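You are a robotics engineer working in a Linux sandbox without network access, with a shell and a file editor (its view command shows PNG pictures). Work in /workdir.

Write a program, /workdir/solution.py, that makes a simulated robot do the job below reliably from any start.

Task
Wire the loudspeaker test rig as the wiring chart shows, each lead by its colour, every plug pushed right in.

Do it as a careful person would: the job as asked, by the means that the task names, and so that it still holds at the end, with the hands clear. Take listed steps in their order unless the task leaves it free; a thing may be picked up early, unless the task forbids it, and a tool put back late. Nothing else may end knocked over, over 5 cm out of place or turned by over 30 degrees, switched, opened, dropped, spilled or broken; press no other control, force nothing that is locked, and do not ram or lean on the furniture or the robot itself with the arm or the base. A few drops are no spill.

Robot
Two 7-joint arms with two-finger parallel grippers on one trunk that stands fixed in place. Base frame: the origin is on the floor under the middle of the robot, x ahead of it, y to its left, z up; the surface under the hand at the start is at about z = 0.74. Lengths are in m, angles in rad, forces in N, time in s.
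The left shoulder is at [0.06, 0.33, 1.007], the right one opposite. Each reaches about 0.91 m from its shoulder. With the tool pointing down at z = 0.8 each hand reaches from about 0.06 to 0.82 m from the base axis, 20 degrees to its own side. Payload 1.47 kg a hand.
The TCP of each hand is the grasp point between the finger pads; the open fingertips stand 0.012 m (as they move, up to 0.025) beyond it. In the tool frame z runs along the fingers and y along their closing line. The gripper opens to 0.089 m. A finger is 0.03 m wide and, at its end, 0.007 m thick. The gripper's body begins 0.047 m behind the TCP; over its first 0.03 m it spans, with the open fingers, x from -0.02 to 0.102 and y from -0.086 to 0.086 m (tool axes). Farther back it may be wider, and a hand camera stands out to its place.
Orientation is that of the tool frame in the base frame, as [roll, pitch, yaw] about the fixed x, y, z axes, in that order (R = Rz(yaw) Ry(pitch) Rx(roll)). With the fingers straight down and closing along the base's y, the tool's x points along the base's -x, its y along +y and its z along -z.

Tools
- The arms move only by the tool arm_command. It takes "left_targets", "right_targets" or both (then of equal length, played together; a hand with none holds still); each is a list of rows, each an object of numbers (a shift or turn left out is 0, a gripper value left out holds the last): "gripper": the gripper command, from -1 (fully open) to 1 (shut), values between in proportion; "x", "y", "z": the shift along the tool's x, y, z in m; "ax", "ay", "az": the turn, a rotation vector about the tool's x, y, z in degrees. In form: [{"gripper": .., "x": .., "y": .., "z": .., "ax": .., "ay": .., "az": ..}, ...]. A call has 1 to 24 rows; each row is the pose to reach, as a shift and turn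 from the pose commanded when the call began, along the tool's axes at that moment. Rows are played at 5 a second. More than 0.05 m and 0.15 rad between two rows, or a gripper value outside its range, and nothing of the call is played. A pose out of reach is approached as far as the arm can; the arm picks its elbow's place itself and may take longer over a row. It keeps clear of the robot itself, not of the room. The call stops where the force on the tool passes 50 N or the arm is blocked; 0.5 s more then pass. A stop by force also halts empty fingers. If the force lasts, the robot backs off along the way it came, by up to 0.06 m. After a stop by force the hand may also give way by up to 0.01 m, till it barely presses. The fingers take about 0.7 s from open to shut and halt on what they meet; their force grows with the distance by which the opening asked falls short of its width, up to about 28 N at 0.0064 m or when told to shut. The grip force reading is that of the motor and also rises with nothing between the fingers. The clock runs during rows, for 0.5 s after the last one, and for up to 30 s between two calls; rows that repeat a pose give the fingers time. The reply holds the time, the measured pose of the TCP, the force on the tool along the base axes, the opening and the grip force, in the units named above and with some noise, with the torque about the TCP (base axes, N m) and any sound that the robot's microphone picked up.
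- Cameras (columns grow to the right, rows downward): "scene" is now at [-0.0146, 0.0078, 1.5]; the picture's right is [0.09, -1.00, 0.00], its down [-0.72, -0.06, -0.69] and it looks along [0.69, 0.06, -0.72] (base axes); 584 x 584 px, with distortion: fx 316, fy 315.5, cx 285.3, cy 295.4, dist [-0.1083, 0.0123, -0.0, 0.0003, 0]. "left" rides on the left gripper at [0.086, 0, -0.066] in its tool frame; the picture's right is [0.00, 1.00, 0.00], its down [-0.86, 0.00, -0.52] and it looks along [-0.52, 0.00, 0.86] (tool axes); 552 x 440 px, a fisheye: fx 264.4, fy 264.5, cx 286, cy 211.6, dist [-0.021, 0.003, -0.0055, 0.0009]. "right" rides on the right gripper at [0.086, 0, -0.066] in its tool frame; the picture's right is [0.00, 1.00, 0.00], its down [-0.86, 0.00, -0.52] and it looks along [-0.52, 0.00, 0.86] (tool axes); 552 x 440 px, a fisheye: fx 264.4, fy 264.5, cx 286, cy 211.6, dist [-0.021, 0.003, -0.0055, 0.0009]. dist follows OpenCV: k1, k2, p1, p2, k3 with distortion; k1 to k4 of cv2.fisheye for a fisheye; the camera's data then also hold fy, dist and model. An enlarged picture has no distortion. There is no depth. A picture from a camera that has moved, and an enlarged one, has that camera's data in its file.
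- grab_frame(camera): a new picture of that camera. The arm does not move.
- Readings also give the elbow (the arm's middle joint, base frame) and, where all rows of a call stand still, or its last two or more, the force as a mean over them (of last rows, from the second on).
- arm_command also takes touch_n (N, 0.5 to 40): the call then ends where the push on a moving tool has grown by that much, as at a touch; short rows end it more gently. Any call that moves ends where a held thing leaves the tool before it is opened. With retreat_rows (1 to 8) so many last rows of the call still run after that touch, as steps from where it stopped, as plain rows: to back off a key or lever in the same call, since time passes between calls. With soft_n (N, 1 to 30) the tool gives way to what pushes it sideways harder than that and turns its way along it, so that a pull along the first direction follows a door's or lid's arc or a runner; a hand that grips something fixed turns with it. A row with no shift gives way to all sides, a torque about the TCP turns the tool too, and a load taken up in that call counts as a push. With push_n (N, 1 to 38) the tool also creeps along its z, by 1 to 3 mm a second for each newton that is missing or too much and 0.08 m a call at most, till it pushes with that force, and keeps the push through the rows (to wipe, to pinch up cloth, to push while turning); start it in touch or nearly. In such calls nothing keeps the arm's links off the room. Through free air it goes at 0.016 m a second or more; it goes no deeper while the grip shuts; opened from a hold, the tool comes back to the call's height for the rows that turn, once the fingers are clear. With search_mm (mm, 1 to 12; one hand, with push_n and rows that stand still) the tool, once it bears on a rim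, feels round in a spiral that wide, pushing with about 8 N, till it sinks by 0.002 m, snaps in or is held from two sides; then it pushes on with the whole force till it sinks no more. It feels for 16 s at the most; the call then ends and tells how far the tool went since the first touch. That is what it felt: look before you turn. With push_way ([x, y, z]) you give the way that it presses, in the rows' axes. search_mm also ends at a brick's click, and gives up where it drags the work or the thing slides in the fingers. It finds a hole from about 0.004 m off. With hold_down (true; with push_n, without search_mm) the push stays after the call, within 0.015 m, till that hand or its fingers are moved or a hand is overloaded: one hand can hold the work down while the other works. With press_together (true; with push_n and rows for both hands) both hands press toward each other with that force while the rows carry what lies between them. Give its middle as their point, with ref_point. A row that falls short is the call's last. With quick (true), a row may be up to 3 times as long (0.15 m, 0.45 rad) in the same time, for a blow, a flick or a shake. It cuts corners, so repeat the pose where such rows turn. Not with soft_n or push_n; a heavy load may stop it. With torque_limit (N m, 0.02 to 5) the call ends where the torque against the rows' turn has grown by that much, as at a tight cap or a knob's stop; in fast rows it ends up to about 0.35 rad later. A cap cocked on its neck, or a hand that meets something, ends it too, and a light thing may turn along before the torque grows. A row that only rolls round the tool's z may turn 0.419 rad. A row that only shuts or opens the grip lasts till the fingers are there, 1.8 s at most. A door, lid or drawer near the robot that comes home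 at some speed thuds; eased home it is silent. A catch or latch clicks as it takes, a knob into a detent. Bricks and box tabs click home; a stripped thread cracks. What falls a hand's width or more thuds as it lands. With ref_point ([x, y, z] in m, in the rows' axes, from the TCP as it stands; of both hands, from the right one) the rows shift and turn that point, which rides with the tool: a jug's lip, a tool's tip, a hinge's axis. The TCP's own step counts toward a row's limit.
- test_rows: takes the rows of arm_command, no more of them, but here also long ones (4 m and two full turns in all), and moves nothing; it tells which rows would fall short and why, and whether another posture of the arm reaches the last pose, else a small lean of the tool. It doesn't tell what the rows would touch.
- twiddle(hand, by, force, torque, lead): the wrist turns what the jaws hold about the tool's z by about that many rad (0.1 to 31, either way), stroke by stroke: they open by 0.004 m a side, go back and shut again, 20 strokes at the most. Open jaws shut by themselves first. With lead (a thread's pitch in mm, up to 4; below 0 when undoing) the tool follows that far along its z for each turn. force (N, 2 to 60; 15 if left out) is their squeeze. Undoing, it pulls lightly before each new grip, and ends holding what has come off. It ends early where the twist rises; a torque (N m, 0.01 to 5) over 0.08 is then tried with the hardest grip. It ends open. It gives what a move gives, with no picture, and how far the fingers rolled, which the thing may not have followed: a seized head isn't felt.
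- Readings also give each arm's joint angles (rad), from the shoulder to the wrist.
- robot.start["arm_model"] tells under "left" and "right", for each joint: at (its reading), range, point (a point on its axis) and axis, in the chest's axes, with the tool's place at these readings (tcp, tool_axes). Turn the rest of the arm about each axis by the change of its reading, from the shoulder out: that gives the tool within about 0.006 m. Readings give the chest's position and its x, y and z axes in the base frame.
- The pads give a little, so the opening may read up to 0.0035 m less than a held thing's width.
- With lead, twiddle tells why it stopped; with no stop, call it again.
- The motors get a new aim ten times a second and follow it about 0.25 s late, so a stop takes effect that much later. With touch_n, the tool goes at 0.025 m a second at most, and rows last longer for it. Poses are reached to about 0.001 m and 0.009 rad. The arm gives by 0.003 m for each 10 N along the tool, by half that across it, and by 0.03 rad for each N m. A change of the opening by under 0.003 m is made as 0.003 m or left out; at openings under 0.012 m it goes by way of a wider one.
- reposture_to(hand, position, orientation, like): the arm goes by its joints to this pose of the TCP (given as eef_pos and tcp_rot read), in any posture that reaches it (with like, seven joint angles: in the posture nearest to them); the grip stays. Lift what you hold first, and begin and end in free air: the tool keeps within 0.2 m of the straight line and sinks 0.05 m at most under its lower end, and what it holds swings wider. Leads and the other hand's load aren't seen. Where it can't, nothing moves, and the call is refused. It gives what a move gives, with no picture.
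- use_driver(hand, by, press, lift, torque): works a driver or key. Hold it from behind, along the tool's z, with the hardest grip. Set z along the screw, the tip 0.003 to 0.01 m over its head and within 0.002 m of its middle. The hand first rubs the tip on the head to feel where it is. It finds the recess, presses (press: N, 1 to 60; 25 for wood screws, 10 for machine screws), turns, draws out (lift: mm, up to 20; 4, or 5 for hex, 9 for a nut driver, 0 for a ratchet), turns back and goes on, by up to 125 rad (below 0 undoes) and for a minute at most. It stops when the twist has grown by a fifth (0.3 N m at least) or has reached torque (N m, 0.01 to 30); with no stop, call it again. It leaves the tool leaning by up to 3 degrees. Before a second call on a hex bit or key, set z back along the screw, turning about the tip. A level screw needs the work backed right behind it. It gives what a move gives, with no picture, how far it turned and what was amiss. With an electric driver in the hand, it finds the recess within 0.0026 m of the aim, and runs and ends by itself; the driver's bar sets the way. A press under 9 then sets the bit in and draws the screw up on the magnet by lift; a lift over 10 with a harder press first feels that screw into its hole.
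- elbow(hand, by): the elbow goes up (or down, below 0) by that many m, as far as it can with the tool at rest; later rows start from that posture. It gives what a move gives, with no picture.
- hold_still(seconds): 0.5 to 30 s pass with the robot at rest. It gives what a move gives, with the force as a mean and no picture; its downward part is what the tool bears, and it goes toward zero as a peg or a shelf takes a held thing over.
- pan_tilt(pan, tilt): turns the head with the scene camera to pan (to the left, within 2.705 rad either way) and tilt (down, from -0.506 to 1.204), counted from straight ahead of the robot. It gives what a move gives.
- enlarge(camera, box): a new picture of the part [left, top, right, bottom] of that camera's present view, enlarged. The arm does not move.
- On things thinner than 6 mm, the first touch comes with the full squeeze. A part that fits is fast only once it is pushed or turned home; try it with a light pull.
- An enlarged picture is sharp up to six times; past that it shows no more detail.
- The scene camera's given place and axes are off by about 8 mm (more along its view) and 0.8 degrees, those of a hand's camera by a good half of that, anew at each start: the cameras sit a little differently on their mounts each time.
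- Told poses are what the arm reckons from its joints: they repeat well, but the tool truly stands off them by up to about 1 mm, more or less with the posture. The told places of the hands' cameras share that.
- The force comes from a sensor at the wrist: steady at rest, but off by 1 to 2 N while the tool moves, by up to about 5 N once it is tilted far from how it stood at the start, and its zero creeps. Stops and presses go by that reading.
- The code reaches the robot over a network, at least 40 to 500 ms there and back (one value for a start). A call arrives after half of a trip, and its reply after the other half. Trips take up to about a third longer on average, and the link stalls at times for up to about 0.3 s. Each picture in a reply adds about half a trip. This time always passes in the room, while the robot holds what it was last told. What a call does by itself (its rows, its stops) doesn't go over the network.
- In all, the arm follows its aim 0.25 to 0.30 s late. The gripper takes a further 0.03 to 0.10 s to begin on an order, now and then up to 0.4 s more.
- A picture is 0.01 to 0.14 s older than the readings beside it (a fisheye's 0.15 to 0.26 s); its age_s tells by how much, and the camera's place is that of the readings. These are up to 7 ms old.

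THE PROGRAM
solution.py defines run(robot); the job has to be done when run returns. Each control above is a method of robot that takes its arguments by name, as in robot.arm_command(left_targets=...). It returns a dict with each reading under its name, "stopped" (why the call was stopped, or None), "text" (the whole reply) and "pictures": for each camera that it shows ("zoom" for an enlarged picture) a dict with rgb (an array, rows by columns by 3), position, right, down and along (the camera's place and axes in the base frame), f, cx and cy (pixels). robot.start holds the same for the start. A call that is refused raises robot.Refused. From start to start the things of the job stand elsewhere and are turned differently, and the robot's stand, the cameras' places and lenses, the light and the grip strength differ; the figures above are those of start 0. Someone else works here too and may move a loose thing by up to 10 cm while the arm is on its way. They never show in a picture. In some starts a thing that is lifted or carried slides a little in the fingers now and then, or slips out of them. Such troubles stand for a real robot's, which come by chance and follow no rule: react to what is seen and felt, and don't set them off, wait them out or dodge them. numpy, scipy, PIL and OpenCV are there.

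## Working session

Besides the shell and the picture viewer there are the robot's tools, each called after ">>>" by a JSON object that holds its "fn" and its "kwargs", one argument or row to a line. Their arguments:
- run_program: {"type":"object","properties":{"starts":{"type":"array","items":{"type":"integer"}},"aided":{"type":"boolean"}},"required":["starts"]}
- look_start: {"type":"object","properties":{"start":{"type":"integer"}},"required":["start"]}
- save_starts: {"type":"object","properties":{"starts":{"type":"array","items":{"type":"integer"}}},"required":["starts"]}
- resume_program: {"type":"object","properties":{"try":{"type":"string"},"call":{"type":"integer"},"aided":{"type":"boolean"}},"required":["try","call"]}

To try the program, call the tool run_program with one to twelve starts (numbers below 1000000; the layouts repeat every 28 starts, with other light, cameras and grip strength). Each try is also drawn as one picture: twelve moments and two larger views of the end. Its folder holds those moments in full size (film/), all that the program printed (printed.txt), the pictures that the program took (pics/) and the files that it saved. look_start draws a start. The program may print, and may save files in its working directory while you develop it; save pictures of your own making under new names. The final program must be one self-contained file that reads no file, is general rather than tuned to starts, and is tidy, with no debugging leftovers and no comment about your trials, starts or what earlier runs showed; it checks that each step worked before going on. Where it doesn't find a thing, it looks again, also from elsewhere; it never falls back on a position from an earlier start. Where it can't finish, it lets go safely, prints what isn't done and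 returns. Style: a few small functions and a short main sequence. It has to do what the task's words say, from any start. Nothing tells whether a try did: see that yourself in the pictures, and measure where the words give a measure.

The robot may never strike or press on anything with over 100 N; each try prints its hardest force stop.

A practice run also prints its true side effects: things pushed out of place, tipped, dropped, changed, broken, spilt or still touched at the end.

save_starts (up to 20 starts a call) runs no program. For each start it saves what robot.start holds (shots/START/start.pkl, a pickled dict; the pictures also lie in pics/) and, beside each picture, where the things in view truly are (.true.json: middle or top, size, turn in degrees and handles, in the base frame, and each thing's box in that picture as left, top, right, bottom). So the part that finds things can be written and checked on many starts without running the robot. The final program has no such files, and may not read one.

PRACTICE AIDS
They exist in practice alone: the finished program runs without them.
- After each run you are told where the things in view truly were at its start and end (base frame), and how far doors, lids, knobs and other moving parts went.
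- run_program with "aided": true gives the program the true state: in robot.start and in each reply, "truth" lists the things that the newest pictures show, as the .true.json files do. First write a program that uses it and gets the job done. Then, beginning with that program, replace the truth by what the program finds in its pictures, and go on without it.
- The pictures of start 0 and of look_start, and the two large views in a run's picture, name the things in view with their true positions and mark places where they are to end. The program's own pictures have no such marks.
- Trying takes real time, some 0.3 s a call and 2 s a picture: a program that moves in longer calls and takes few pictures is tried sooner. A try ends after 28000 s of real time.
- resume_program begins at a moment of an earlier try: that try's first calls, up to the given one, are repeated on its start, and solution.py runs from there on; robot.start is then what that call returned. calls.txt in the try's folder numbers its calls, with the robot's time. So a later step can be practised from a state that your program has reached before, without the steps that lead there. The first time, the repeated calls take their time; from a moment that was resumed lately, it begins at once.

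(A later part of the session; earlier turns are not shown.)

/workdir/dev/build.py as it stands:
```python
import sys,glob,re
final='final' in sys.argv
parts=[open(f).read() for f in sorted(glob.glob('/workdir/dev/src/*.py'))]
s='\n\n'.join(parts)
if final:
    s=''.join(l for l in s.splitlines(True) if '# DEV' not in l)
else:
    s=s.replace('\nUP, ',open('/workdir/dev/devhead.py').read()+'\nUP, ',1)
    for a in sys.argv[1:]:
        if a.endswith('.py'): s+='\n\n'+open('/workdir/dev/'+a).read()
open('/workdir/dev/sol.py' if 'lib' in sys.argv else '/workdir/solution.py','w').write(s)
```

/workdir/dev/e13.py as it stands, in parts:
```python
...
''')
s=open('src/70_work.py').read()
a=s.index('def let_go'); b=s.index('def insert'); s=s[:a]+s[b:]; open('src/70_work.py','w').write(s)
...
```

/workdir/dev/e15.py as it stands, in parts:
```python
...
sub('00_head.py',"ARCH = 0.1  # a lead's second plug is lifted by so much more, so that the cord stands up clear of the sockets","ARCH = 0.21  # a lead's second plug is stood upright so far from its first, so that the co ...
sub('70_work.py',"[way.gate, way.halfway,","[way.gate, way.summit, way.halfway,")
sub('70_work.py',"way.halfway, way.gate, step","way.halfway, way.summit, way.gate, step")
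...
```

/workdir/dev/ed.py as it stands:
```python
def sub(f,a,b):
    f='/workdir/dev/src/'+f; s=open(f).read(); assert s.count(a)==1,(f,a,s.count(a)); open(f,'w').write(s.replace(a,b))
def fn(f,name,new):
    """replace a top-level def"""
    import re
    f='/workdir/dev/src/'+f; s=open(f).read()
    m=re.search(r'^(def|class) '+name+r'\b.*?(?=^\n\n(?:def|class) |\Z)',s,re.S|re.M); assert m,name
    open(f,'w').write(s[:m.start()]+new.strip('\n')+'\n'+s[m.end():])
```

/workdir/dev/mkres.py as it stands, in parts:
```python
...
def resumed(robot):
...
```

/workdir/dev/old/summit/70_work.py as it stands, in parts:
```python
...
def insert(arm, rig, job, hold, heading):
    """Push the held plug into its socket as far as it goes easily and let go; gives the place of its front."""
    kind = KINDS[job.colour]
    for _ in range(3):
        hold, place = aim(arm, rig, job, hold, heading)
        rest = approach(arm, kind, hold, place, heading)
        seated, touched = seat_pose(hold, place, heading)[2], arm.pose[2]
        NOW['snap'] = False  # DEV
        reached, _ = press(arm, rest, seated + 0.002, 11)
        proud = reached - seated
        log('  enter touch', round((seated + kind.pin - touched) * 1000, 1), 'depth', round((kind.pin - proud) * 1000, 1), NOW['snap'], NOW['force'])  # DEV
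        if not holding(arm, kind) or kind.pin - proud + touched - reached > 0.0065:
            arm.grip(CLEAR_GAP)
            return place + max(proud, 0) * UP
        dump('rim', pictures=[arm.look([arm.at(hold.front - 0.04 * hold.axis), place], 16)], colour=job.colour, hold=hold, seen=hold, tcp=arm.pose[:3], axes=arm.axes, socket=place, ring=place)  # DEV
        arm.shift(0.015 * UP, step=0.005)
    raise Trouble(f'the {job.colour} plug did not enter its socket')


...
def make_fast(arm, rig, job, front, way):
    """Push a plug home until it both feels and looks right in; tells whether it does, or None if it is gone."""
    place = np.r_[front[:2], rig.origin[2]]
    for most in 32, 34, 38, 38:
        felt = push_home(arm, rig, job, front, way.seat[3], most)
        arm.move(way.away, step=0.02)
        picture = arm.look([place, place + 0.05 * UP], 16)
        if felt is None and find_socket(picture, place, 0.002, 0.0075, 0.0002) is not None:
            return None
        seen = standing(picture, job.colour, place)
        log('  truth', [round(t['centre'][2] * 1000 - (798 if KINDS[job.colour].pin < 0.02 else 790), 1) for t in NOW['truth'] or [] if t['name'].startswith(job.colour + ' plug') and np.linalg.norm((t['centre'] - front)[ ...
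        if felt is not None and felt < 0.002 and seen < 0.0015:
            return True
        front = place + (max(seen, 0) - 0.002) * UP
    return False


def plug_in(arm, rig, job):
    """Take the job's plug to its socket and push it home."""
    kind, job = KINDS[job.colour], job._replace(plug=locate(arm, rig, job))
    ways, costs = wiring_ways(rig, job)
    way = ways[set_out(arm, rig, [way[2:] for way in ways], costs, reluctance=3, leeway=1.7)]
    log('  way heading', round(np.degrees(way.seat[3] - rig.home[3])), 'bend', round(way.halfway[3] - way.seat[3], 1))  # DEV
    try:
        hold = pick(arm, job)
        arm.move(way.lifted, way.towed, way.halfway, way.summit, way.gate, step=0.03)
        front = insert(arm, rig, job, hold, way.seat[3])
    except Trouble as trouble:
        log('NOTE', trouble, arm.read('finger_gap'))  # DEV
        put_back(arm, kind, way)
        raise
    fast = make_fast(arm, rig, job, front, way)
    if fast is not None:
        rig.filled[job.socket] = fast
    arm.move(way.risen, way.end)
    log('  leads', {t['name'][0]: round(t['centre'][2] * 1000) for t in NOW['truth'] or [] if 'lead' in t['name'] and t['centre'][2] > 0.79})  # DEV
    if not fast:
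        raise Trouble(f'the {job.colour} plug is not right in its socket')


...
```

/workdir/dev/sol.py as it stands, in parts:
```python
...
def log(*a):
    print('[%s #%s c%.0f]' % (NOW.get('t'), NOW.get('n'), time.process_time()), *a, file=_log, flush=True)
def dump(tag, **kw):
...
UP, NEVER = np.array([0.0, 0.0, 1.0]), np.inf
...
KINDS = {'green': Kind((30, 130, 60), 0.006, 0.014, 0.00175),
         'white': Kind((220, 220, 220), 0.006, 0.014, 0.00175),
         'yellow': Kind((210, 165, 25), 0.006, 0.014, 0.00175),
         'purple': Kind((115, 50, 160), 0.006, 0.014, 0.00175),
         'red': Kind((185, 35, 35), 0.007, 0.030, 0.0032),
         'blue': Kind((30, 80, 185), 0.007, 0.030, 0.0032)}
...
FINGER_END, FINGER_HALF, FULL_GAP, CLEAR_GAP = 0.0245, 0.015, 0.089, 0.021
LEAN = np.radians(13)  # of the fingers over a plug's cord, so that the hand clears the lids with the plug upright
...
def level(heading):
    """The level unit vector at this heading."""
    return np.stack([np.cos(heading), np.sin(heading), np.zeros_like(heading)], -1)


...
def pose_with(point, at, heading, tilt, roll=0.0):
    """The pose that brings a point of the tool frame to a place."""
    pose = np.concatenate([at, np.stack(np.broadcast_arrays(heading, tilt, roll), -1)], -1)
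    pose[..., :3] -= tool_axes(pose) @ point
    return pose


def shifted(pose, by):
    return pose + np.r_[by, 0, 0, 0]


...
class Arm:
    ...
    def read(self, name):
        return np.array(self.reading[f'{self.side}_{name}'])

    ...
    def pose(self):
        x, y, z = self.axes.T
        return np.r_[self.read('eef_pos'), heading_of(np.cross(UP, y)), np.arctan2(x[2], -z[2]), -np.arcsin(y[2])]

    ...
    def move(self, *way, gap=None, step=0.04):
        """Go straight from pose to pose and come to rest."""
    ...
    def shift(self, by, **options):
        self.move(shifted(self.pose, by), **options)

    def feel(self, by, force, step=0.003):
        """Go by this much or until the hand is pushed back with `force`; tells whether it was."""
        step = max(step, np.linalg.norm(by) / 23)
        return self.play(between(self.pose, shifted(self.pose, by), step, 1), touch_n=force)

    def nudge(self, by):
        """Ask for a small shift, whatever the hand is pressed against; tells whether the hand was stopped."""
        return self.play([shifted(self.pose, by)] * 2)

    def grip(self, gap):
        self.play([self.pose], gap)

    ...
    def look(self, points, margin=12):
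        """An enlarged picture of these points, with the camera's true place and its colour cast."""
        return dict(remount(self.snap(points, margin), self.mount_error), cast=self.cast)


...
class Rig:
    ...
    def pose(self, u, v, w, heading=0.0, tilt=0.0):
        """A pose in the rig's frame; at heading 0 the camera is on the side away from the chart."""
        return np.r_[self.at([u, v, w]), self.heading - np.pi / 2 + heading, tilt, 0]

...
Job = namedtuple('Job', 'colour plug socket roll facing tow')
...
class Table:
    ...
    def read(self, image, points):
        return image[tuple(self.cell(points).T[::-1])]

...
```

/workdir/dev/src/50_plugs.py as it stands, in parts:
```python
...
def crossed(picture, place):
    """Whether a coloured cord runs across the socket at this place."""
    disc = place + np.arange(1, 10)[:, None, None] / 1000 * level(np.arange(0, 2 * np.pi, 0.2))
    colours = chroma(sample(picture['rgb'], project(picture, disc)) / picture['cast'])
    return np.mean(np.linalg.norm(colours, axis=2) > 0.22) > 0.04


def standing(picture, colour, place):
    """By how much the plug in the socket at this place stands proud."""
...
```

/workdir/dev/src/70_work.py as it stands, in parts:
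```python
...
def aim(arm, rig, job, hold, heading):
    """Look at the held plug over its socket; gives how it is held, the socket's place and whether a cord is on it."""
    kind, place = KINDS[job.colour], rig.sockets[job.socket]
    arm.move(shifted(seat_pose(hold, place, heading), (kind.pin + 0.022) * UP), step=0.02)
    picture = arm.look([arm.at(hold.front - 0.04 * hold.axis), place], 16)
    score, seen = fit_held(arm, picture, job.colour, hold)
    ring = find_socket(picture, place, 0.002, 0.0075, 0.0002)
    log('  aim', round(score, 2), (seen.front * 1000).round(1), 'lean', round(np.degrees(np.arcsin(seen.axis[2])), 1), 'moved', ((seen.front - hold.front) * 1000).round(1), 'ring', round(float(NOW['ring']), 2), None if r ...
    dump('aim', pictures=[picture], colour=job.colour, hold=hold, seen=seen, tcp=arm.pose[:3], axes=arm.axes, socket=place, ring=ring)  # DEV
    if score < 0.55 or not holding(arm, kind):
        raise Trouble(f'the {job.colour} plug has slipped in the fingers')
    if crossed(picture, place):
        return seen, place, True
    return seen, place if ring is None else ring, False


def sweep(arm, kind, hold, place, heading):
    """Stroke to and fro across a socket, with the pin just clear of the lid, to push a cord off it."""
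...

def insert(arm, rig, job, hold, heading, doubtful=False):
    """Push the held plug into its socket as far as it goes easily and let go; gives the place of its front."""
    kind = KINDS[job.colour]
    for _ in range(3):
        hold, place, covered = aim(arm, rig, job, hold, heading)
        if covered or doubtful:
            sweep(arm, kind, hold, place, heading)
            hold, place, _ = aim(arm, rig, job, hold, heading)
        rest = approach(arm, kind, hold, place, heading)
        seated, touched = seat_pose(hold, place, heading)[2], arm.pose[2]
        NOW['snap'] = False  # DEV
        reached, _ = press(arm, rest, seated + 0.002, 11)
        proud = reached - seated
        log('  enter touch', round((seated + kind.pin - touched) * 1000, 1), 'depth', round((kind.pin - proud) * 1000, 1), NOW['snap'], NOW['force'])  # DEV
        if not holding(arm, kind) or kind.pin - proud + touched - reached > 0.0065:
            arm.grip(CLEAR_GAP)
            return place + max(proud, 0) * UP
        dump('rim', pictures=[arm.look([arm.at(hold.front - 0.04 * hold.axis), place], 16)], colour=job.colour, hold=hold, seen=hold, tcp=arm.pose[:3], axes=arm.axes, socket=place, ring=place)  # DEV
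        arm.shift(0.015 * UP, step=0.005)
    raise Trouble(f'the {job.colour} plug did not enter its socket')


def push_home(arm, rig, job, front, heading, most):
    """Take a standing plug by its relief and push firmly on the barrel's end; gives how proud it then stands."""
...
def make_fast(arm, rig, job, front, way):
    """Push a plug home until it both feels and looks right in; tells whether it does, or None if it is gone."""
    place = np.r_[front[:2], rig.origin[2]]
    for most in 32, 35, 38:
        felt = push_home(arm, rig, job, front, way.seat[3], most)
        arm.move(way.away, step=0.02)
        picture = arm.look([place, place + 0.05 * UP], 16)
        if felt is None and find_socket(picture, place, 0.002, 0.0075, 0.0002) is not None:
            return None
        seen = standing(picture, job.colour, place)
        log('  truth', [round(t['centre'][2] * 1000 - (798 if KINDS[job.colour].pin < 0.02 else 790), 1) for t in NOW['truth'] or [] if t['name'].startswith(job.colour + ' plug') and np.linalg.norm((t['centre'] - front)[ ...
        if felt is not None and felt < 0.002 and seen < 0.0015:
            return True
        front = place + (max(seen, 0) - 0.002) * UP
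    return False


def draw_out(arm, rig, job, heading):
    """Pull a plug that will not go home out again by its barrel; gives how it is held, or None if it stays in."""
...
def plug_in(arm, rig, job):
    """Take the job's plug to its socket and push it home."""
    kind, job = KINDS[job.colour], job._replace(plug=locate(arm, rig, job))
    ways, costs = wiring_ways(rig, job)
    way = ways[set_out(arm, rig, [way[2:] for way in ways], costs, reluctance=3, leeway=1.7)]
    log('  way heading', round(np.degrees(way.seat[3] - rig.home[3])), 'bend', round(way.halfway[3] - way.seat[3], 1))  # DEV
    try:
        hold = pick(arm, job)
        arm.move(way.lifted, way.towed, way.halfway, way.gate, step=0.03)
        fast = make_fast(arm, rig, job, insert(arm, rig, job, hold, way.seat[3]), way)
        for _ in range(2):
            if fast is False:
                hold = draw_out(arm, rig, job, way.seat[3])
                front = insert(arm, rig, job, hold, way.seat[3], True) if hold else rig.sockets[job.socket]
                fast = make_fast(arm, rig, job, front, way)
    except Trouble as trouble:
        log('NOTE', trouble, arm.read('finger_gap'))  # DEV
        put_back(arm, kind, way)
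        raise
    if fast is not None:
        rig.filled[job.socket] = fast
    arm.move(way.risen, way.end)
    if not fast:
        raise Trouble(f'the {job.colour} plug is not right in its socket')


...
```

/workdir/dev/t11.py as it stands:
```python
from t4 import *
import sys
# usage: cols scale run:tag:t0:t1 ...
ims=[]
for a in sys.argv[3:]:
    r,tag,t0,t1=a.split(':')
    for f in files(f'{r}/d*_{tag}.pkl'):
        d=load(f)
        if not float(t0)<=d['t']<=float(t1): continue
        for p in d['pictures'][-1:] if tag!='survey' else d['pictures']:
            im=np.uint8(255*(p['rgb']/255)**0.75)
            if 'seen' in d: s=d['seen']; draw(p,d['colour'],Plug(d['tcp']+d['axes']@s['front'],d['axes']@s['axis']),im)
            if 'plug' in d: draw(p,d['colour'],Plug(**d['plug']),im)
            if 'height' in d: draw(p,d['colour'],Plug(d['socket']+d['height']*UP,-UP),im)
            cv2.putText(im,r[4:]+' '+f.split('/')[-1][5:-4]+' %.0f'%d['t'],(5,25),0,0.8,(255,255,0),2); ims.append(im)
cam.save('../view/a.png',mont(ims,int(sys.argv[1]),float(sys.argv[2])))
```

View /workdir/view/a.png

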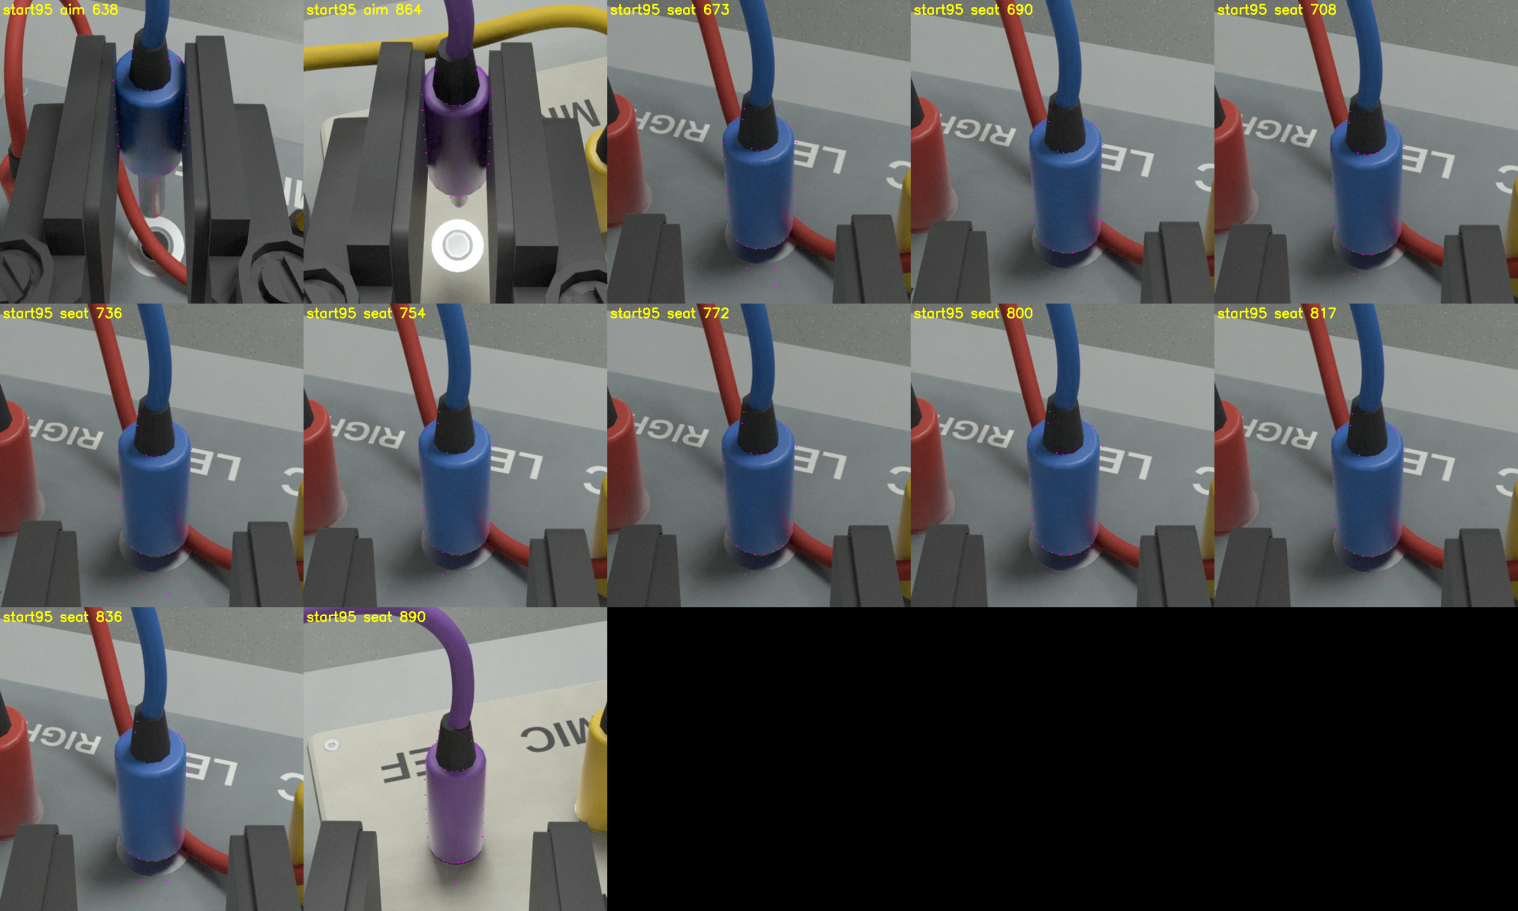

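```bash
cd /workdir/dev; cat > o.py <<'EOF'
from ed import *
import re
s=open('src/70_work.py').read()
s=re.sub(r'def draw_out.*?\n\n\n(?=def plug_in)','',s,flags=re.S); open('src/70_work.py','w').write(s)
sub('70_work.py','''        fast = make_fast(arm, rig, job, insert(arm, rig, job, hold, way.seat[3]), way)
        for _ in range(2):
            if fast is False:
                hold = draw_out(arm, rig, job, way.seat[3])
                front = insert(arm, rig, job, hold, way.seat[3], True) if hold else rig.sockets[job.socket]
                fast = make_fast(arm, rig, job, front, way)
''','''        front = insert(arm, rig, job, hold, way.seat[3])
''')
sub('70_work.py','''    if fast is not None:''','''    fast = make_fast(arm, rig, job, front, way)
    if fast is not None:''')
sub('70_work.py','for most in 32, 35, 38:','for most in 32, 34, 38, 38:')
sub('70_work.py',', doubtful=False):','):')
sub('70_work.py','''gives how it is held, the socket's place and whether a cord is on it."""''','''gives how it is held, and the socket's place if that is seen clear."""''')
sub('70_work.py','''    if crossed(picture, place):
        return seen, place, True
    return seen, place if ring is None else ring, False
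''','''    return seen, None if crossed(picture, place) else ring
''')
sub('70_work.py','''        hold, place, covered = aim(arm, rig, job, hold, heading)
        if covered or doubtful:
            sweep(arm, kind, hold, place, heading)
            hold, place, _ = aim(arm, rig, job, hold, heading)
''','''        hold, place = aim(arm, rig, job, hold, heading)
        if place is None:
            sweep(arm, kind, hold, rig.sockets[job.socket], heading)
            hold, place = aim(arm, rig, job, hold, heading)
            place = rig.sockets[job.socket] if place is None else place
''')
EOF
python3 o.py; python3 mkres.py 023_start95:437 n=1; grep '>>' ../runs/022_start84/log.txt ../runs/022_start77/log.txt ../runs/020_start56/log.txt ../runs/020_start58/log.txt | cut -c1-100; ls ../shots
```

```text
../runs/022_start84/log.txt:[54.7 #28 c26] >> green [ 61. 111.] socket 1   tow [-80.  80. 140.] trai
../runs/022_start84/log.txt:[134.7 #69 c39] >> green [309. 135.] socket 5 REV  tow [  0.   0. 100.] 
../runs/022_start84/log.txt:[194.0 #113 c50] >> white [ 47. 147.] socket 0   tow [-120.   80.   80.]
../runs/022_start84/log.txt:[271.3 #156 c61] >> white [261. 159.] socket 2 REV  tow [  0.   0. 100.]
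../runs/022_start84/log.txt:[331.4 #200 c70] >> yellow [ 21. 207.] socket 3   tow [-80.  40.  80.] t
../runs/022_start84/log.txt:[398.3 #242 c78] >> yellow [316. 228.] socket 9  roll-0.03 tow [  0.   0
../runs/022_start84/log.txt:[463.5 #287 c85] >> red [ 45. 177.] socket 8 REV  tow [-40.  40.   0.] t
../runs/022_start84/log.txt:[539.7 #338 c91] >> red [441. 174.] socket 11 REV  tow [  0.   0. 100.] 
../runs/022_start84/log.txt:[613.6 #391 c97] >> blue [ 99. 245.] socket 7   tow [-160.    0.   80.] 
../runs/022_start84/log.txt:[675.8 #438 c102] >> blue [315. 241.] socket 10 REV  tow [  0.   0. 100.
../runs/022_start84/log.txt:[748.9 #489 c106] >> purple [-41. 318.] socket 4  roll0.03 tow [ 78. -16
../runs/022_start84/log.txt:[804.0 #531 c109] >> purple [381. 211.] socket 6  roll0.12 tow [  0.   0
../runs/022_start77/log.txt:[66.8 #27 c22] >> green [397.  95.] socket 5   tow [-40.   0.   0.] trai
../runs/022_start77/log.txt:[136.8 #72 c32] >> green [-30. 136.] socket 1   tow [  0.   0. 100.] tra
../runs/022_start77/log.txt:[201.2 #114 c40] >> white [ 19. 145.] socket 0   tow [-80.  80.   0.] tr
../runs/022_start77/log.txt:[268.7 #157 c48] >> white [264. 138.] socket 2   tow [  0.   0. 100.] tr
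../runs/022_start77/log.txt:[331.9 #200 c55] >> yellow [ 21. 207.] socket 3   tow [-80.  40.  80.] t
../runs/022_start77/log.txt:[397.5 #245 c61] >> yellow [304. 220.] socket 9   tow [  0.   0. 100.] t
../runs/022_start77/log.txt:[469.5 #297 c67] >> red [ 57. 177.] socket 8   tow [-40. 140. 140.] trai
../runs/022_start77/log.txt:[541.1 #348 c72] >> red [322. 232.] socket 11   tow [  0.   0. 100.] tra
../runs/022_start77/log.txt:[608.1 #400 c77] >> blue [ 75. 241.] socket 7   tow [0. 0. 0.] trail [44
../runs/022_start77/log.txt:[675.1 #448 c81] >> blue [428. 213.] socket 10  roll0.06 tow [ 0.  0. 50
../runs/022_start77/log.txt:[747.7 #501 c84] >> purple [ 21. 281.] socket 4  roll0.12 tow [0. 0. 0.]
../runs/022_start77/log.txt:[809.6 #546 c87] >> purple [356. 220.] socket 6   tow [  0.   0. 100.] t
../runs/020_start56/log.txt:[55.5 #26 c32] >> green [ 61. 111.] socket 1   tow [-80.  80. 140.] trai
../runs/020_start56/log.txt:[145.9 #68 c46] >> green [301. 141.] socket 5 REV  tow [  0.   0. 100.] 
../runs/020_start56/log.txt:[207.9 #112 c61] >> white [ 47. 149.] socket 0   tow [-120.   80.    0.]
../runs/020_start56/log.txt:[290.2 #154 c74] >> white [275. 139.] socket 2 REV  tow [  0.   0. 100.]
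../runs/020_start56/log.txt:[351.4 #196 c85] >> yellow [ 19. 209.] socket 3   tow [-80.  40.  80.] t
../runs/020_start56/log.txt:[414.1 #236 c94] >> yellow [300. 216.] socket 9  roll-0.06 tow [  0.   0
../runs/020_start56/log.txt:[474.7 #269 c102] >> yellow [338. 176.] socket 9   tow [  0.   0. 100.] 
../runs/020_start56/log.txt:[537.9 #314 c109] >> blue [ 97. 245.] socket 7   tow [-120.    0.  140.]
../runs/020_start56/log.txt:[614.2 #362 c116] >> blue [303. 243.] socket 10 REV  tow [  0.   0. 100.
../runs/020_start56/log.txt:[705.1 #421 c123] >> red [ 51. 179.] socket 8 REV  tow [-40.  40.   0.] 
../runs/020_start56/log.txt:[779.7 #471 c128] >> red [453. 167.] socket 11 REV  tow [  0.   0. 100.]
../runs/020_start56/log.txt:[854.9 #528 c132] >> purple [-39. 318.] socket 4  roll0.03 tow [ 78. -16
../runs/020_start56/log.txt:[910.2 #569 c134] >> purple [385. 221.] socket 6  roll0.12 tow [  0.   0
../runs/020_start58/log.txt:[67.7 #27 c27] >> green [67. 99.] socket 1   tow [-160.  140.   80.] tra
../runs/020_start58/log.txt:[120.4 #67 c37] >> green [243. 110.] socket 5   tow [  0.   0. 100.] tra
../runs/020_start58/log.txt:[193.3 #111 c50] >> white [  1. 117.] socket 0   tow [-120.   40.   80.]
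../runs/020_start58/log.txt:[257.9 #160 c62] >> white [228. 128.] socket 2   tow [  0.   0. 100.] tr
../runs/020_start58/log.txt:[331.3 #213 c74] >> yellow [ 21. 207.] socket 3   tow [-80.   0.  80.] t
../runs/020_start58/log.txt:[394.6 #263 c84] >> yellow [285. 203.] socket 9   tow [  0.   0. 100.] t
../runs/020_start58/log.txt:[455.9 #305 c94] >> yellow [271. 219.] socket 9   tow [  0.   0. 100.] t
../runs/020_start58/log.txt:[522.9 #359 c102] >> red [ 59. 173.] socket 8   tow [ -0. 140. 140.] tra
../runs/020_start58/log.txt:[596.8 #418 c111] >> red [357. 211.] socket 11   tow [  0.   0. 100.] tr
../runs/020_start58/log.txt:[654.9 #461 c118] >> red [343. 211.] socket 11   tow [  0.   0. 100.] tr
../runs/020_start58/log.txt:[737.6 #531 c125] >> blue [ 59. 241.] socket 7   tow [0. 0. 0.] trail [4
../runs/020_start58/log.txt:[809.0 #589 c132] >> blue [418. 217.] socket 10   tow [  0.   0. 100.] t
../runs/020_start58/log.txt:[886.2 #654 c138] >> purple [429. 279.] socket 6  roll-0.09 tow [0. 0. 0
../runs/020_start58/log.txt:[965.5 #722 c143] >> purple [112. 225.] socket 4   tow [  0.   0. 100.] 
0
1
10
100
11
111
12
13
14
15
16
17
18
19
2
20
21
22
23
24
25
26
27
3
4
5
58
6
7
78
8
9
90
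91
92
95
98
```

>>> {"fn": "resume_program", "kwargs": {
  "try": "023_start95",
  "call": 437,
  "aided": true
}}

```text
start 95: the program ran to its end; ended at 703 s after 67 calls; force stops 0; side effects: none; picture: runs/033_start95/film.png
truly, at the start (base frame, m): green lead middle [0.613, 0.219, 0.743]; green plug middle [0.42, 0.226, 0.746], turned -94.0 degrees; green plug middle [0.806, 0.215, 0.746], turned 90.0 degrees; white lead middle [0.534, 0.244, 0.743]; white plug middle [0.341, 0.229, 0.746], turned -88.0 degrees; white plug middle [0.726, 0.262, 0.746], turned 97.0 degrees; red lead middle [0.597, 0.295, 0.743]; red plug middle [0.396, 0.295, 0.747], turned -93.0 degrees; red plug middle [0.798, 0.296, 0.747], turned 92.0 degrees; yellow lead middle [0.573, 0.325, 0.743]; yellow plug middle [0.38, 0.325, 0.746], turned 102.0 degrees; yellow plug middle [0.766, 0.325, 0.746], turned 96.0 degrees; blue lead middle [0.628, 0.355, 0.743]; blue plug middle [0.427, 0.355, 0.747], turned -93.0 degrees; blue plug middle [0.829, 0.357, 0.747], turned 93.0 degrees; purple lead middle [0.573, 0.385, 0.743]
truly, at the end (base frame, m): green lead middle [0.485, 0.086, 0.879]; green plug middle [0.38, 0.117, 0.798], turned -108.0 degrees; green plug middle [0.578, 0.117, 0.798], turned 135.0 degrees; white lead middle [0.398, 0.067, 0.87]; white plug middle [0.346, 0.117, 0.798], turned -126.0 degrees; white plug middle [0.445, 0.117, 0.798], turned 78.0 degrees; red lead middle [0.757, 0.109, 0.827]; red plug middle [0.68, 0.117, 0.79], turned -77.0 degrees; red plug middle [0.813, 0.117, 0.79], turned 75.0 degrees; yellow lead middle [0.614, 0.108, 0.845]; yellow plug middle [0.479, 0.117, 0.798], turned -102.0 degrees; yellow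 plug middle [0.745, 0.117, 0.798], turned 70.0 degrees; blue lead middle [0.723, 0.088, 0.89]; blue plug middle [0.646, 0.117, 0.79], turned -92.0 degrees; blue plug middle [0.779, 0.117, 0.79], turned 118.0 degrees; purple lead middle [0.573, 0.385, 0.743]
```

>>> {"fn": "save_starts", "kwargs": {
  "starts": [77,84,56]
}}

```text
shots/77: start.pkl, pics/000_scene.true.json, pics/000_right.true.json, pics/000_left.true.json
shots/84: start.pkl, pics/000_scene.true.json, pics/000_right.true.json, pics/000_left.true.json
shots/56: start.pkl, pics/000_scene.true.json, pics/000_right.true.json, pics/000_left.true.json
```

```bash
cd /workdir/dev; cp -r src old/v23; python3 mkres.py 022_start77:448 022_start84:200 022_start84:531 020_start56:421 n=1 && echo ok
```

```text
ok
```

>>> {"fn": "resume_program", "kwargs": {
  "try": "022_start77",
  "call": 448,
  "aided": true
}}

```text
start 77: the program ran to its end; ended at 890 s after 159 calls; force stops 0; side effects: none; picture: runs/035_start77/film.png
truly, at the start (base frame, m): green lead middle [0.486, 0.072, 0.743]; green plug middle [0.294, 0.084, 0.746], turned -96.0 degrees; green plug middle [0.679, 0.063, 0.746], turned 89.0 degrees; white lead middle [0.52, 0.111, 0.743]; white plug middle [0.327, 0.113, 0.746], turned -93.0 degrees; white plug middle [0.713, 0.11, 0.746], turned 92.0 degrees; red lead middle [0.556, 0.143, 0.743]; red plug middle [0.355, 0.144, 0.747], turned -93.0 degrees; red plug middle [0.757, 0.143, 0.747], turned 92.0 degrees; yellow lead middle [0.523, 0.175, 0.743]; yellow plug middle [0.33, 0.175, 0.746], turned 102.0 degrees; yellow plug middle [0.716, 0.175, 0.746], turned 96.0 degrees; blue lead middle [0.578, 0.207, 0.743]; blue plug middle [0.377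, 0.209, 0.747], turned -94.0 degrees; blue plug middle [0.779, 0.207, 0.747], turned 92.0 degrees; purple lead middle [0.524, 0.251, 0.743]
truly, at the end (base frame, m): green lead middle [0.42, -0.061, 0.881]; green plug middle [0.33, -0.033, 0.798], turned 175.0 degrees; green plug middle [0.528, -0.033, 0.798], turned 92.0 degrees; white lead middle [0.357, -0.07, 0.884]; white plug middle [0.296, -0.033, 0.798], turned -122.0 degrees; white plug middle [0.395, -0.033, 0.798], turned 146.0 degrees; red lead middle [0.716, -0.047, 0.823]; red plug middle [0.63, -0.033, 0.79], turned -76.0 degrees; red plug middle [0.763, -0.033, 0.79], turned 49.0 degrees; yellow lead middle [0.566, -0.05, 0.865]; yellow plug middle [0.429, -0.033, 0.798], turned -102.0 degrees; yellow plug middle [0.695, -0.033, 0.798], turned 129.0 degrees; blue lead middle [0.704, -0.042, 0.865]; blue plug middle [0.596, -0.033, 0.79], turned -90.0 degrees; blue plug middle [0.729, -0.033, 0.794], turned 112.0 degrees; purple lead middle [0.562, 0.029, 0.801]
```

>>> {"fn": "resume_program", "kwargs": {
  "try": "022_start84",
  "call": 200,
  "aided": true
}}

```text
start 84: the program ran to its end; ended at 401 s after 50 calls; force stops 0; side effects: none; picture: runs/036_start84/film.png
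truly, at the start (base frame, m): green lead middle [0.629, -0.167, 0.743]; green plug middle [0.494, -0.029, 0.746], turned -138.0 degrees; green plug middle [0.765, -0.304, 0.746], turned 47.0 degrees; white lead middle [0.643, -0.131, 0.743]; white plug middle [0.509, 0.008, 0.746], turned -139.0 degrees; white plug middle [0.778, -0.27, 0.746], turned 46.0 degrees; red lead middle [0.666, -0.108, 0.743]; red plug middle [0.524, 0.035, 0.747], turned -138.0 degrees; red plug middle [0.808, -0.25, 0.747], turned 47.0 degrees; yellow lead middle [0.67, -0.07, 0.743]; yellow plug middle [0.534, 0.067, 0.746], turned 57.0 degrees; yellow plug middle [0.807, -0.206, 0.746], turned 50.0 degrees; blue lead middle [0.758, -0.092, 0.743]; blue plug middle [0.609, 0.043, 0.747], turned -135.0 degrees; blue plug middle [0.908, -0.226, 0.747], turned 50.0 degrees; purple lead middle [0.687, 0.034, 0.743]
truly, at the end (base frame, m): green lead middle [0.439, -0.188, 0.859]; green plug middle [0.387, -0.08, 0.798], turned -83.0 degrees; green plug middle [0.527, -0.22, 0.798], turned -86.0 degrees; white lead middle [0.416, -0.111, 0.823]; white plug middle [0.363, -0.056, 0.798], turned -80.0 degrees; white plug middle [0.432, -0.126, 0.798], turned -66.0 degrees; red lead middle [0.664, -0.109, 0.743]; red plug middle [0.524, 0.034, 0.747], turned 55.0 degrees; red plug middle [0.808, -0.25, 0.747], turned 54.0 degrees; yellow lead middle [0.576, -0.173, 0.797]; yellow plug middle [0.457, -0.15, 0.798], turned -107.0 degrees; yellow plug middle [0.738, -0.122, 0.746], turned 113.0 degrees; blue lead middle [0.758, -0.092, 0.743]; blue plug middle [0.609, 0.043, 0.747], turned -135.0 degrees; blue plug middle [0.908, -0.226, 0.747], turned 50.0 degrees; purple lead middle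 [0.687, 0.034, 0.743]
```

>>> {"fn": "resume_program", "kwargs": {
  "try": "022_start84",
  "call": 531,
  "aided": true
}}

```text
start 84: the program ran to its end; ended at 868 s after 52 calls; force stops 0; side effects: none; picture: runs/037_start84/film.png
truly, at the start (base frame, m): green lead middle [0.629, -0.167, 0.743]; green plug middle [0.494, -0.029, 0.746], turned -138.0 degrees; green plug middle [0.765, -0.304, 0.746], turned 47.0 degrees; white lead middle [0.643, -0.131, 0.743]; white plug middle [0.509, 0.008, 0.746], turned -139.0 degrees; white plug middle [0.778, -0.27, 0.746], turned 46.0 degrees; red lead middle [0.666, -0.108, 0.743]; red plug middle [0.524, 0.035, 0.747], turned -138.0 degrees; red plug middle [0.808, -0.25, 0.747], turned 47.0 degrees; yellow lead middle [0.67, -0.07, 0.743]; yellow plug middle [0.534, 0.067, 0.746], turned 57.0 degrees; yellow plug middle [0.807, -0.206, 0.746], turned 50.0 degrees; blue lead middle [0.758, -0.092, 0.743]; blue plug middle [0.609, 0.043, 0.747], turned -135.0 degrees; blue plug middle [0.908, -0.226, 0.747], turned 50.0 degrees; purple lead middle [0.687, 0.034, 0.743]
truly, at the end (base frame, m): green lead middle [0.438, -0.189, 0.858]; green plug middle [0.387, -0.08, 0.798], turned -83.0 degrees; green plug middle [0.526, -0.22, 0.798], turned -84.0 degrees; white lead middle [0.42, -0.117, 0.82]; white plug middle [0.363, -0.056, 0.798], turned -80.0 degrees; white plug middle [0.433, -0.126, 0.798], turned -66.0 degrees; red lead middle [0.629, -0.38, 0.854]; red plug middle [0.599, -0.292, 0.79], turned 44.0 degrees; red plug middle [0.693, -0.386, 0.79], turned -36.0 degrees; yellow lead middle [0.552, -0.253, 0.818]; yellow plug middle [0.457, -0.15, 0.798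], turned -106.0 degrees; yellow plug middle [0.645, -0.338, 0.798], turned 118.0 degrees; blue lead middle [0.655, -0.344, 0.841]; blue plug middle [0.575, -0.268, 0.79], turned -106.0 degrees; blue plug middle [0.669, -0.362, 0.79], turned -139.0 degrees; purple lead middle [0.519, -0.236, 0.895]
```

>>> {"fn": "resume_program", "kwargs": {
  "try": "020_start56",
  "call": 421,
  "aided": true
}}

```text
start 56: the program ran to its end; ended at 811 s after 73 calls; force stops 0; side effects: none; picture: runs/038_start56/film.png
truly, at the start (base frame, m): green lead middle [0.629, -0.167, 0.743]; green plug middle [0.494, -0.029, 0.746], turned -138.0 degrees; green plug middle [0.765, -0.304, 0.746], turned 47.0 degrees; white lead middle [0.643, -0.131, 0.743]; white plug middle [0.509, 0.008, 0.746], turned -139.0 degrees; white plug middle [0.778, -0.27, 0.746], turned 46.0 degrees; red lead middle [0.666, -0.108, 0.743]; red plug middle [0.524, 0.035, 0.747], turned -138.0 degrees; red plug middle [0.808, -0.25, 0.747], turned 47.0 degrees; yellow lead middle [0.67, -0.07, 0.743]; yellow plug middle [0.534, 0.067, 0.746], turned 57.0 degrees; yellow plug middle [0.807, -0.206, 0.746], turned 50.0 degrees; blue lead middle [0.758, -0.092, 0.743]; blue plug middle [0.609, 0.043, 0.747], turned -135.0 degrees; blue plug middle [0.908, -0.226, 0.747], turned 50.0 degrees; purple lead middle [0.687, 0.034, 0.743]
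truly, at the end (base frame, m): green lead middle [0.433, -0.191, 0.843]; green plug middle [0.387, -0.08, 0.798], turned -78.0 degrees; green plug middle [0.527, -0.22, 0.798], turned -97.0 degrees; white lead middle [0.418, -0.093, 0.899]; white plug middle [0.363, -0.056, 0.798], turned -76.0 degrees; white plug middle [0.433, -0.126, 0.798], turned -73.0 degrees; red lead middle [0.665, -0.21, 0.806]; red plug middle [0.599, -0.292, 0.79], turned 45.0 degrees; red plug middle [0.799, -0.246, 0.747], turned 47.0 degrees; yellow lead middle [0.537, -0.263, 0.843]; yellow plug middle [0.457, -0.15, 0.798], turned -107.0 degrees; yellow plug middle [0.645, -0.338, 0.798], turned 104.0 degrees; blue lead middle [0.65, -0.349, 0.832]; blue plug middle [0.575, -0.268, 0.79], turned -106.0 degrees; blue plug middle [0.669, -0.362, 0.79], turned -139.0 degrees; purple lead middle [0.689, 0.035, 0.743]
```

```bash
cd /workdir/dev; grep  'NOTE\|aim\|enter\|standing\|TROUBLE\|>>\|!' ../runs/03[5-8]_*/log.txt | cut -c9-190; python3 t11.py 5 0.55 035_start77:aim:0:740 035_start77:seat:0:760 036_start84:aim:0:2000 036_start84:seat:0:2000 037_start84:aim:0:2000 037_start84:seat:0:2000 038_start56:aim:0:2000 038_start56:seat:0:2000
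```

```text
035_start77/log.txt:[None #3 c4] >> blue [428. 213.] socket 10  roll0.06 tow [ 0.  0. 50.] trail 
035_start77/log.txt:[698.5 #15 c5]   aim 0.79 [-17.5  -1.3  25.8] lean 12.0 moved [ 0.4 -1.3 -0.5] ring 0.43 None 0.014
035_start77/log.txt:[698.5 #15 c5] NOTE sweep
035_start77/log.txt:[711.8 #25 c6]   aim 0.79 [-16.9  -1.3  25.6] lean 11.8 moved [ 0.6  0.  -0.2] ring 0.3 None 0.014
035_start77/log.txt:[728.0 #38 c6]   enter touch 0.0 depth 17.4 False [-1.9  1.8 12. ]
035_start77/log.txt:[750.8 #58 c6]   standing blue 4.4 0.71
035_start77/log.txt:[771.1 #75 c7]   standing blue 3.6 0.44
035_start77/log.txt:[786.5 #87 c7]    ! arm_command {'stopped': 'stopped in row 2 (left hand): the arm was blocked; the commanded pose is now the measured ', 'stopped in row 2 (left 
035_start77/log.txt:[790.8 #91 c7]   standing blue 4.8 0.78
035_start77/log.txt:[806.4 #103 c7]    ! arm_command {'stopped': 'stopped in row 2 (left hand): the arm was blocked; the commanded pose is now the measured ', 'stopped in row 2 (left
035_start77/log.txt:[810.2 #107 c7]   standing blue 4.8 0.81
035_start77/log.txt:[814.0 #108 c7] TROUBLE the blue plug is not right in its socket
035_start77/log.txt:[820.3 #113 c9] >> purple [ 21. 281.] socket 4  roll0.12 tow [0. 0. 0.] trail [334. 218.]
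035_start77/log.txt:[841.6 #125 c11]   aim 0.77 [-17.5  -1.1  27.8] lean 12.5 moved [ 0.8 -1.1 -0.3] ring 0.94 [ 0.2 -0.1] 0.0116
035_start77/log.txt:[853.2 #134 c11]   enter touch 1.9 depth 7.1 False [-2.3  1.9 11.2]
035_start77/log.txt:[872.1 #150 c11]   standing purple 0.6 0.77
036_start84/log.txt:[None #3 c8] >> yellow [ 21. 207.] socket 3   tow [-80.  40.  80.] trail [309. 211.]
036_start84/log.txt:[359.6 #15 c10]   aim 0.77 [-19.9  -0.7  27. ] lean 13.0 moved [-1.2 -0.7  0.2] ring 0.46 None 0.012
036_start84/log.txt:[359.6 #15 c10] NOTE sweep
036_start84/log.txt:[371.8 #25 c11]   aim 0.81 [-20.4  -1.4  23.3] lean 2.6 moved [-0.5 -0.8 -3.6] ring 0.28 None 0.012
036_start84/log.txt:[383.3 #35 c11]   enter touch 2.2 depth 9.0 False [-1.7  0.8 16.7]
036_start84/log.txt:[397.6 #49 c11]   standing yellow -1.4 0.45
037_start84/log.txt:[None #3 c2] >> purple [385. 215.] socket 6  roll0.12 tow [  0.   0. 100.] trail 
037_start84/log.txt:[824.6 #16 c4]   aim 0.79 [-19.1  -1.1  29. ] lean 11.8 moved [-0.9 -1.1 -0.2] ring 0.54 None 0.012
037_start84/log.txt:[824.6 #16 c4] NOTE sweep
037_start84/log.txt:[837.3 #26 c5]   aim 0.76 [-19.6  -1.1  29. ] lean 11.7 moved [-0.5 -0.   0.1] ring 0.5 None 0.012
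037_start84/log.txt:[849.7 #37 c5]   enter touch 2.1 depth 11.5 False [-0.9  0.7 13.4]
037_start84/log.txt:[864.2 #51 c5]   standing purple -0.4 0.51
038_start56/log.txt:[721.1 #6 c5] >> red [ 51. 179.] socket 8 REV  tow [-40.  40.   0.] trail [411. 183.]
038_start56/log.txt:[743.9 #19 c7]   aim 0.71 [-20.7   0.2  25.5] lean 9.9 moved [-2.3  0.2 -0.5] ring 0.8 [-0.6 -0.5] 0.0139
038_start56/log.txt:[743.9 #19 c7] NOTE sweep
038_start56/log.txt:[757.2 #29 c8]   aim 0.75 [-20.9   0.1  25.7] lean 10.5 moved [-0.2 -0.1  0.2] ring 0.34 None 0.0139
038_start56/log.txt:[773.9 #43 c8]   enter touch 3.9 depth 20.4 False [-1.  -1.3 13.9]
038_start56/log.txt:[792.9 #60 c8]   standing red -0.4 0.62
038_start56/log.txt:[807.1 #72 c8]   standing red -0.2 0.67
```

View /workdir/view/a.png

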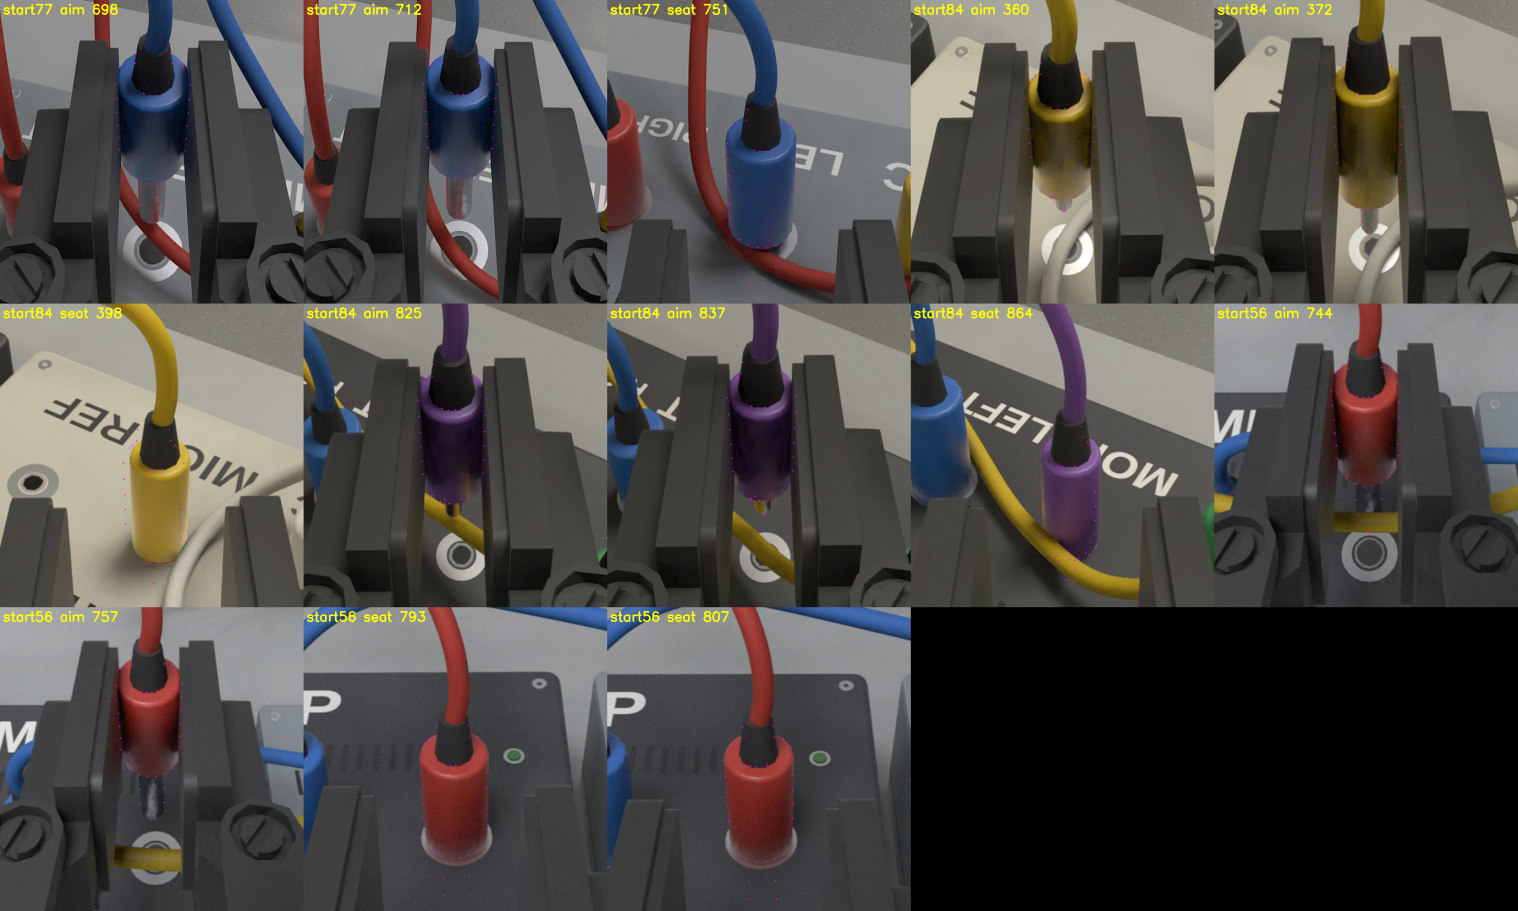

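```bash
cd /workdir/dev; cp old/v22/*.py src/; tail -3 ../runs/035_start77/calls.txt | cut -c1-150; grep -n enlarge ../runs/035_start77/calls.txt | tail -14 | cut -c1-60;  grep -n enlarge ../runs/032_start95/calls.txt | tail -18 | cut -c1-60; grep STATE ../runs/023_start95/log.txt | cut -c1-50
```

```text
605 887.2 s arm_command
606 887.4 s enlarge
607 890.0 s arm_command
473:473 712.0 s enlarge
506:506 751.0 s enlarge
523:523 771.3 s enlarge
539:539 791.0 s enlarge
555:555 810.5 s enlarge
558:558 815.8 s enlarge
559:559 816.1 s enlarge
560:560 816.4 s enlarge
563:563 824.2 s enlarge
565:565 825.9 s enlarge
573:573 841.9 s enlarge
598:598 872.3 s enlarge
602:602 880.3 s enlarge
606:606 887.4 s enlarge
483:483 672.7 s enlarge
499:499 690.5 s enlarge
515:515 708.1 s enlarge
539:539 736.2 s enlarge
555:555 754.1 s enlarge
571:571 772.0 s enlarge
595:595 799.6 s enlarge
611:611 816.6 s enlarge
629:629 835.9 s enlarge
632:632 840.9 s enlarge
633:633 841.0 s enlarge
634:634 841.1 s enlarge
636:636 846.6 s enlarge
638:638 848.1 s enlarge
646:646 864.3 s enlarge
670:670 890.2 s enlarge
673:673 895.9 s enlarge
676:676 900.7 s enlarge
[54.8 #25 c14] {'green': [1, 5], 'white': [0, 2], 
```

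```bash
cd /workdir/dev; cat > e16.py <<'EOF'
def rake(arm, kind, place, heading, stroke):
    low = pose_with(np.array([-FINGER_HALF, 0, FINGER_END]), place, heading, np.pi / 2 - 1.5 * LEAN)
    arm.move(shifted(low, 0.008 * UP), gap=CLEAR_GAP, step=0.015)
    arm.grip(2 * kind.radius + 0.004); see(arm, place)
    rest = arm.read('force')
    t = arm.feel(-0.0085 * UP, 6, 0.001)
    log('down', t, (arm.pose - low)[:3] * 1000, arm.read('force') - rest, arm.read('finger_gap')); see(arm, place)
    for k in range(1, 6):
        arm.nudge(stroke / 5 * level(heading))
        log('stroke', ((arm.pose - low)[:3] * 1000).round(1), (arm.read('force') - rest).round(1))
    see(arm, place)
    arm.shift(0.01 * UP, gap=CLEAR_GAP)
def see(arm, place): dump('x', pictures=[arm.look([place + [0.02, 0.02, 0], place - [0.02, 0.02, -0.04]], 16)])
def run(robot):
    robot, arm, rig, s = resumed(robot)
    kind = KINDS['blue']; place = rig.sockets[10]; heading = arm.pose[3]; away = arm.pose
    job = Job('blue', None, 10, 0, 0, 0)
    for stroke in -0.015, 0.018:
        rake(arm, kind, place, heading, stroke)
        arm.move(away, step=0.02); see(arm, place)
        felt = push_home(arm, rig, job, place + 0.002 * UP, heading, 34)
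        arm.move(away, step=0.02); see(arm, place)
        seen = standing(arm.look([place, place + 0.05 * UP], 16), 'blue', place)
        if seen < 0.0015: break
EOF
python3 mkres.py 023_start95:481 022_start77:501 e16.py
```

```text
(no output)
```

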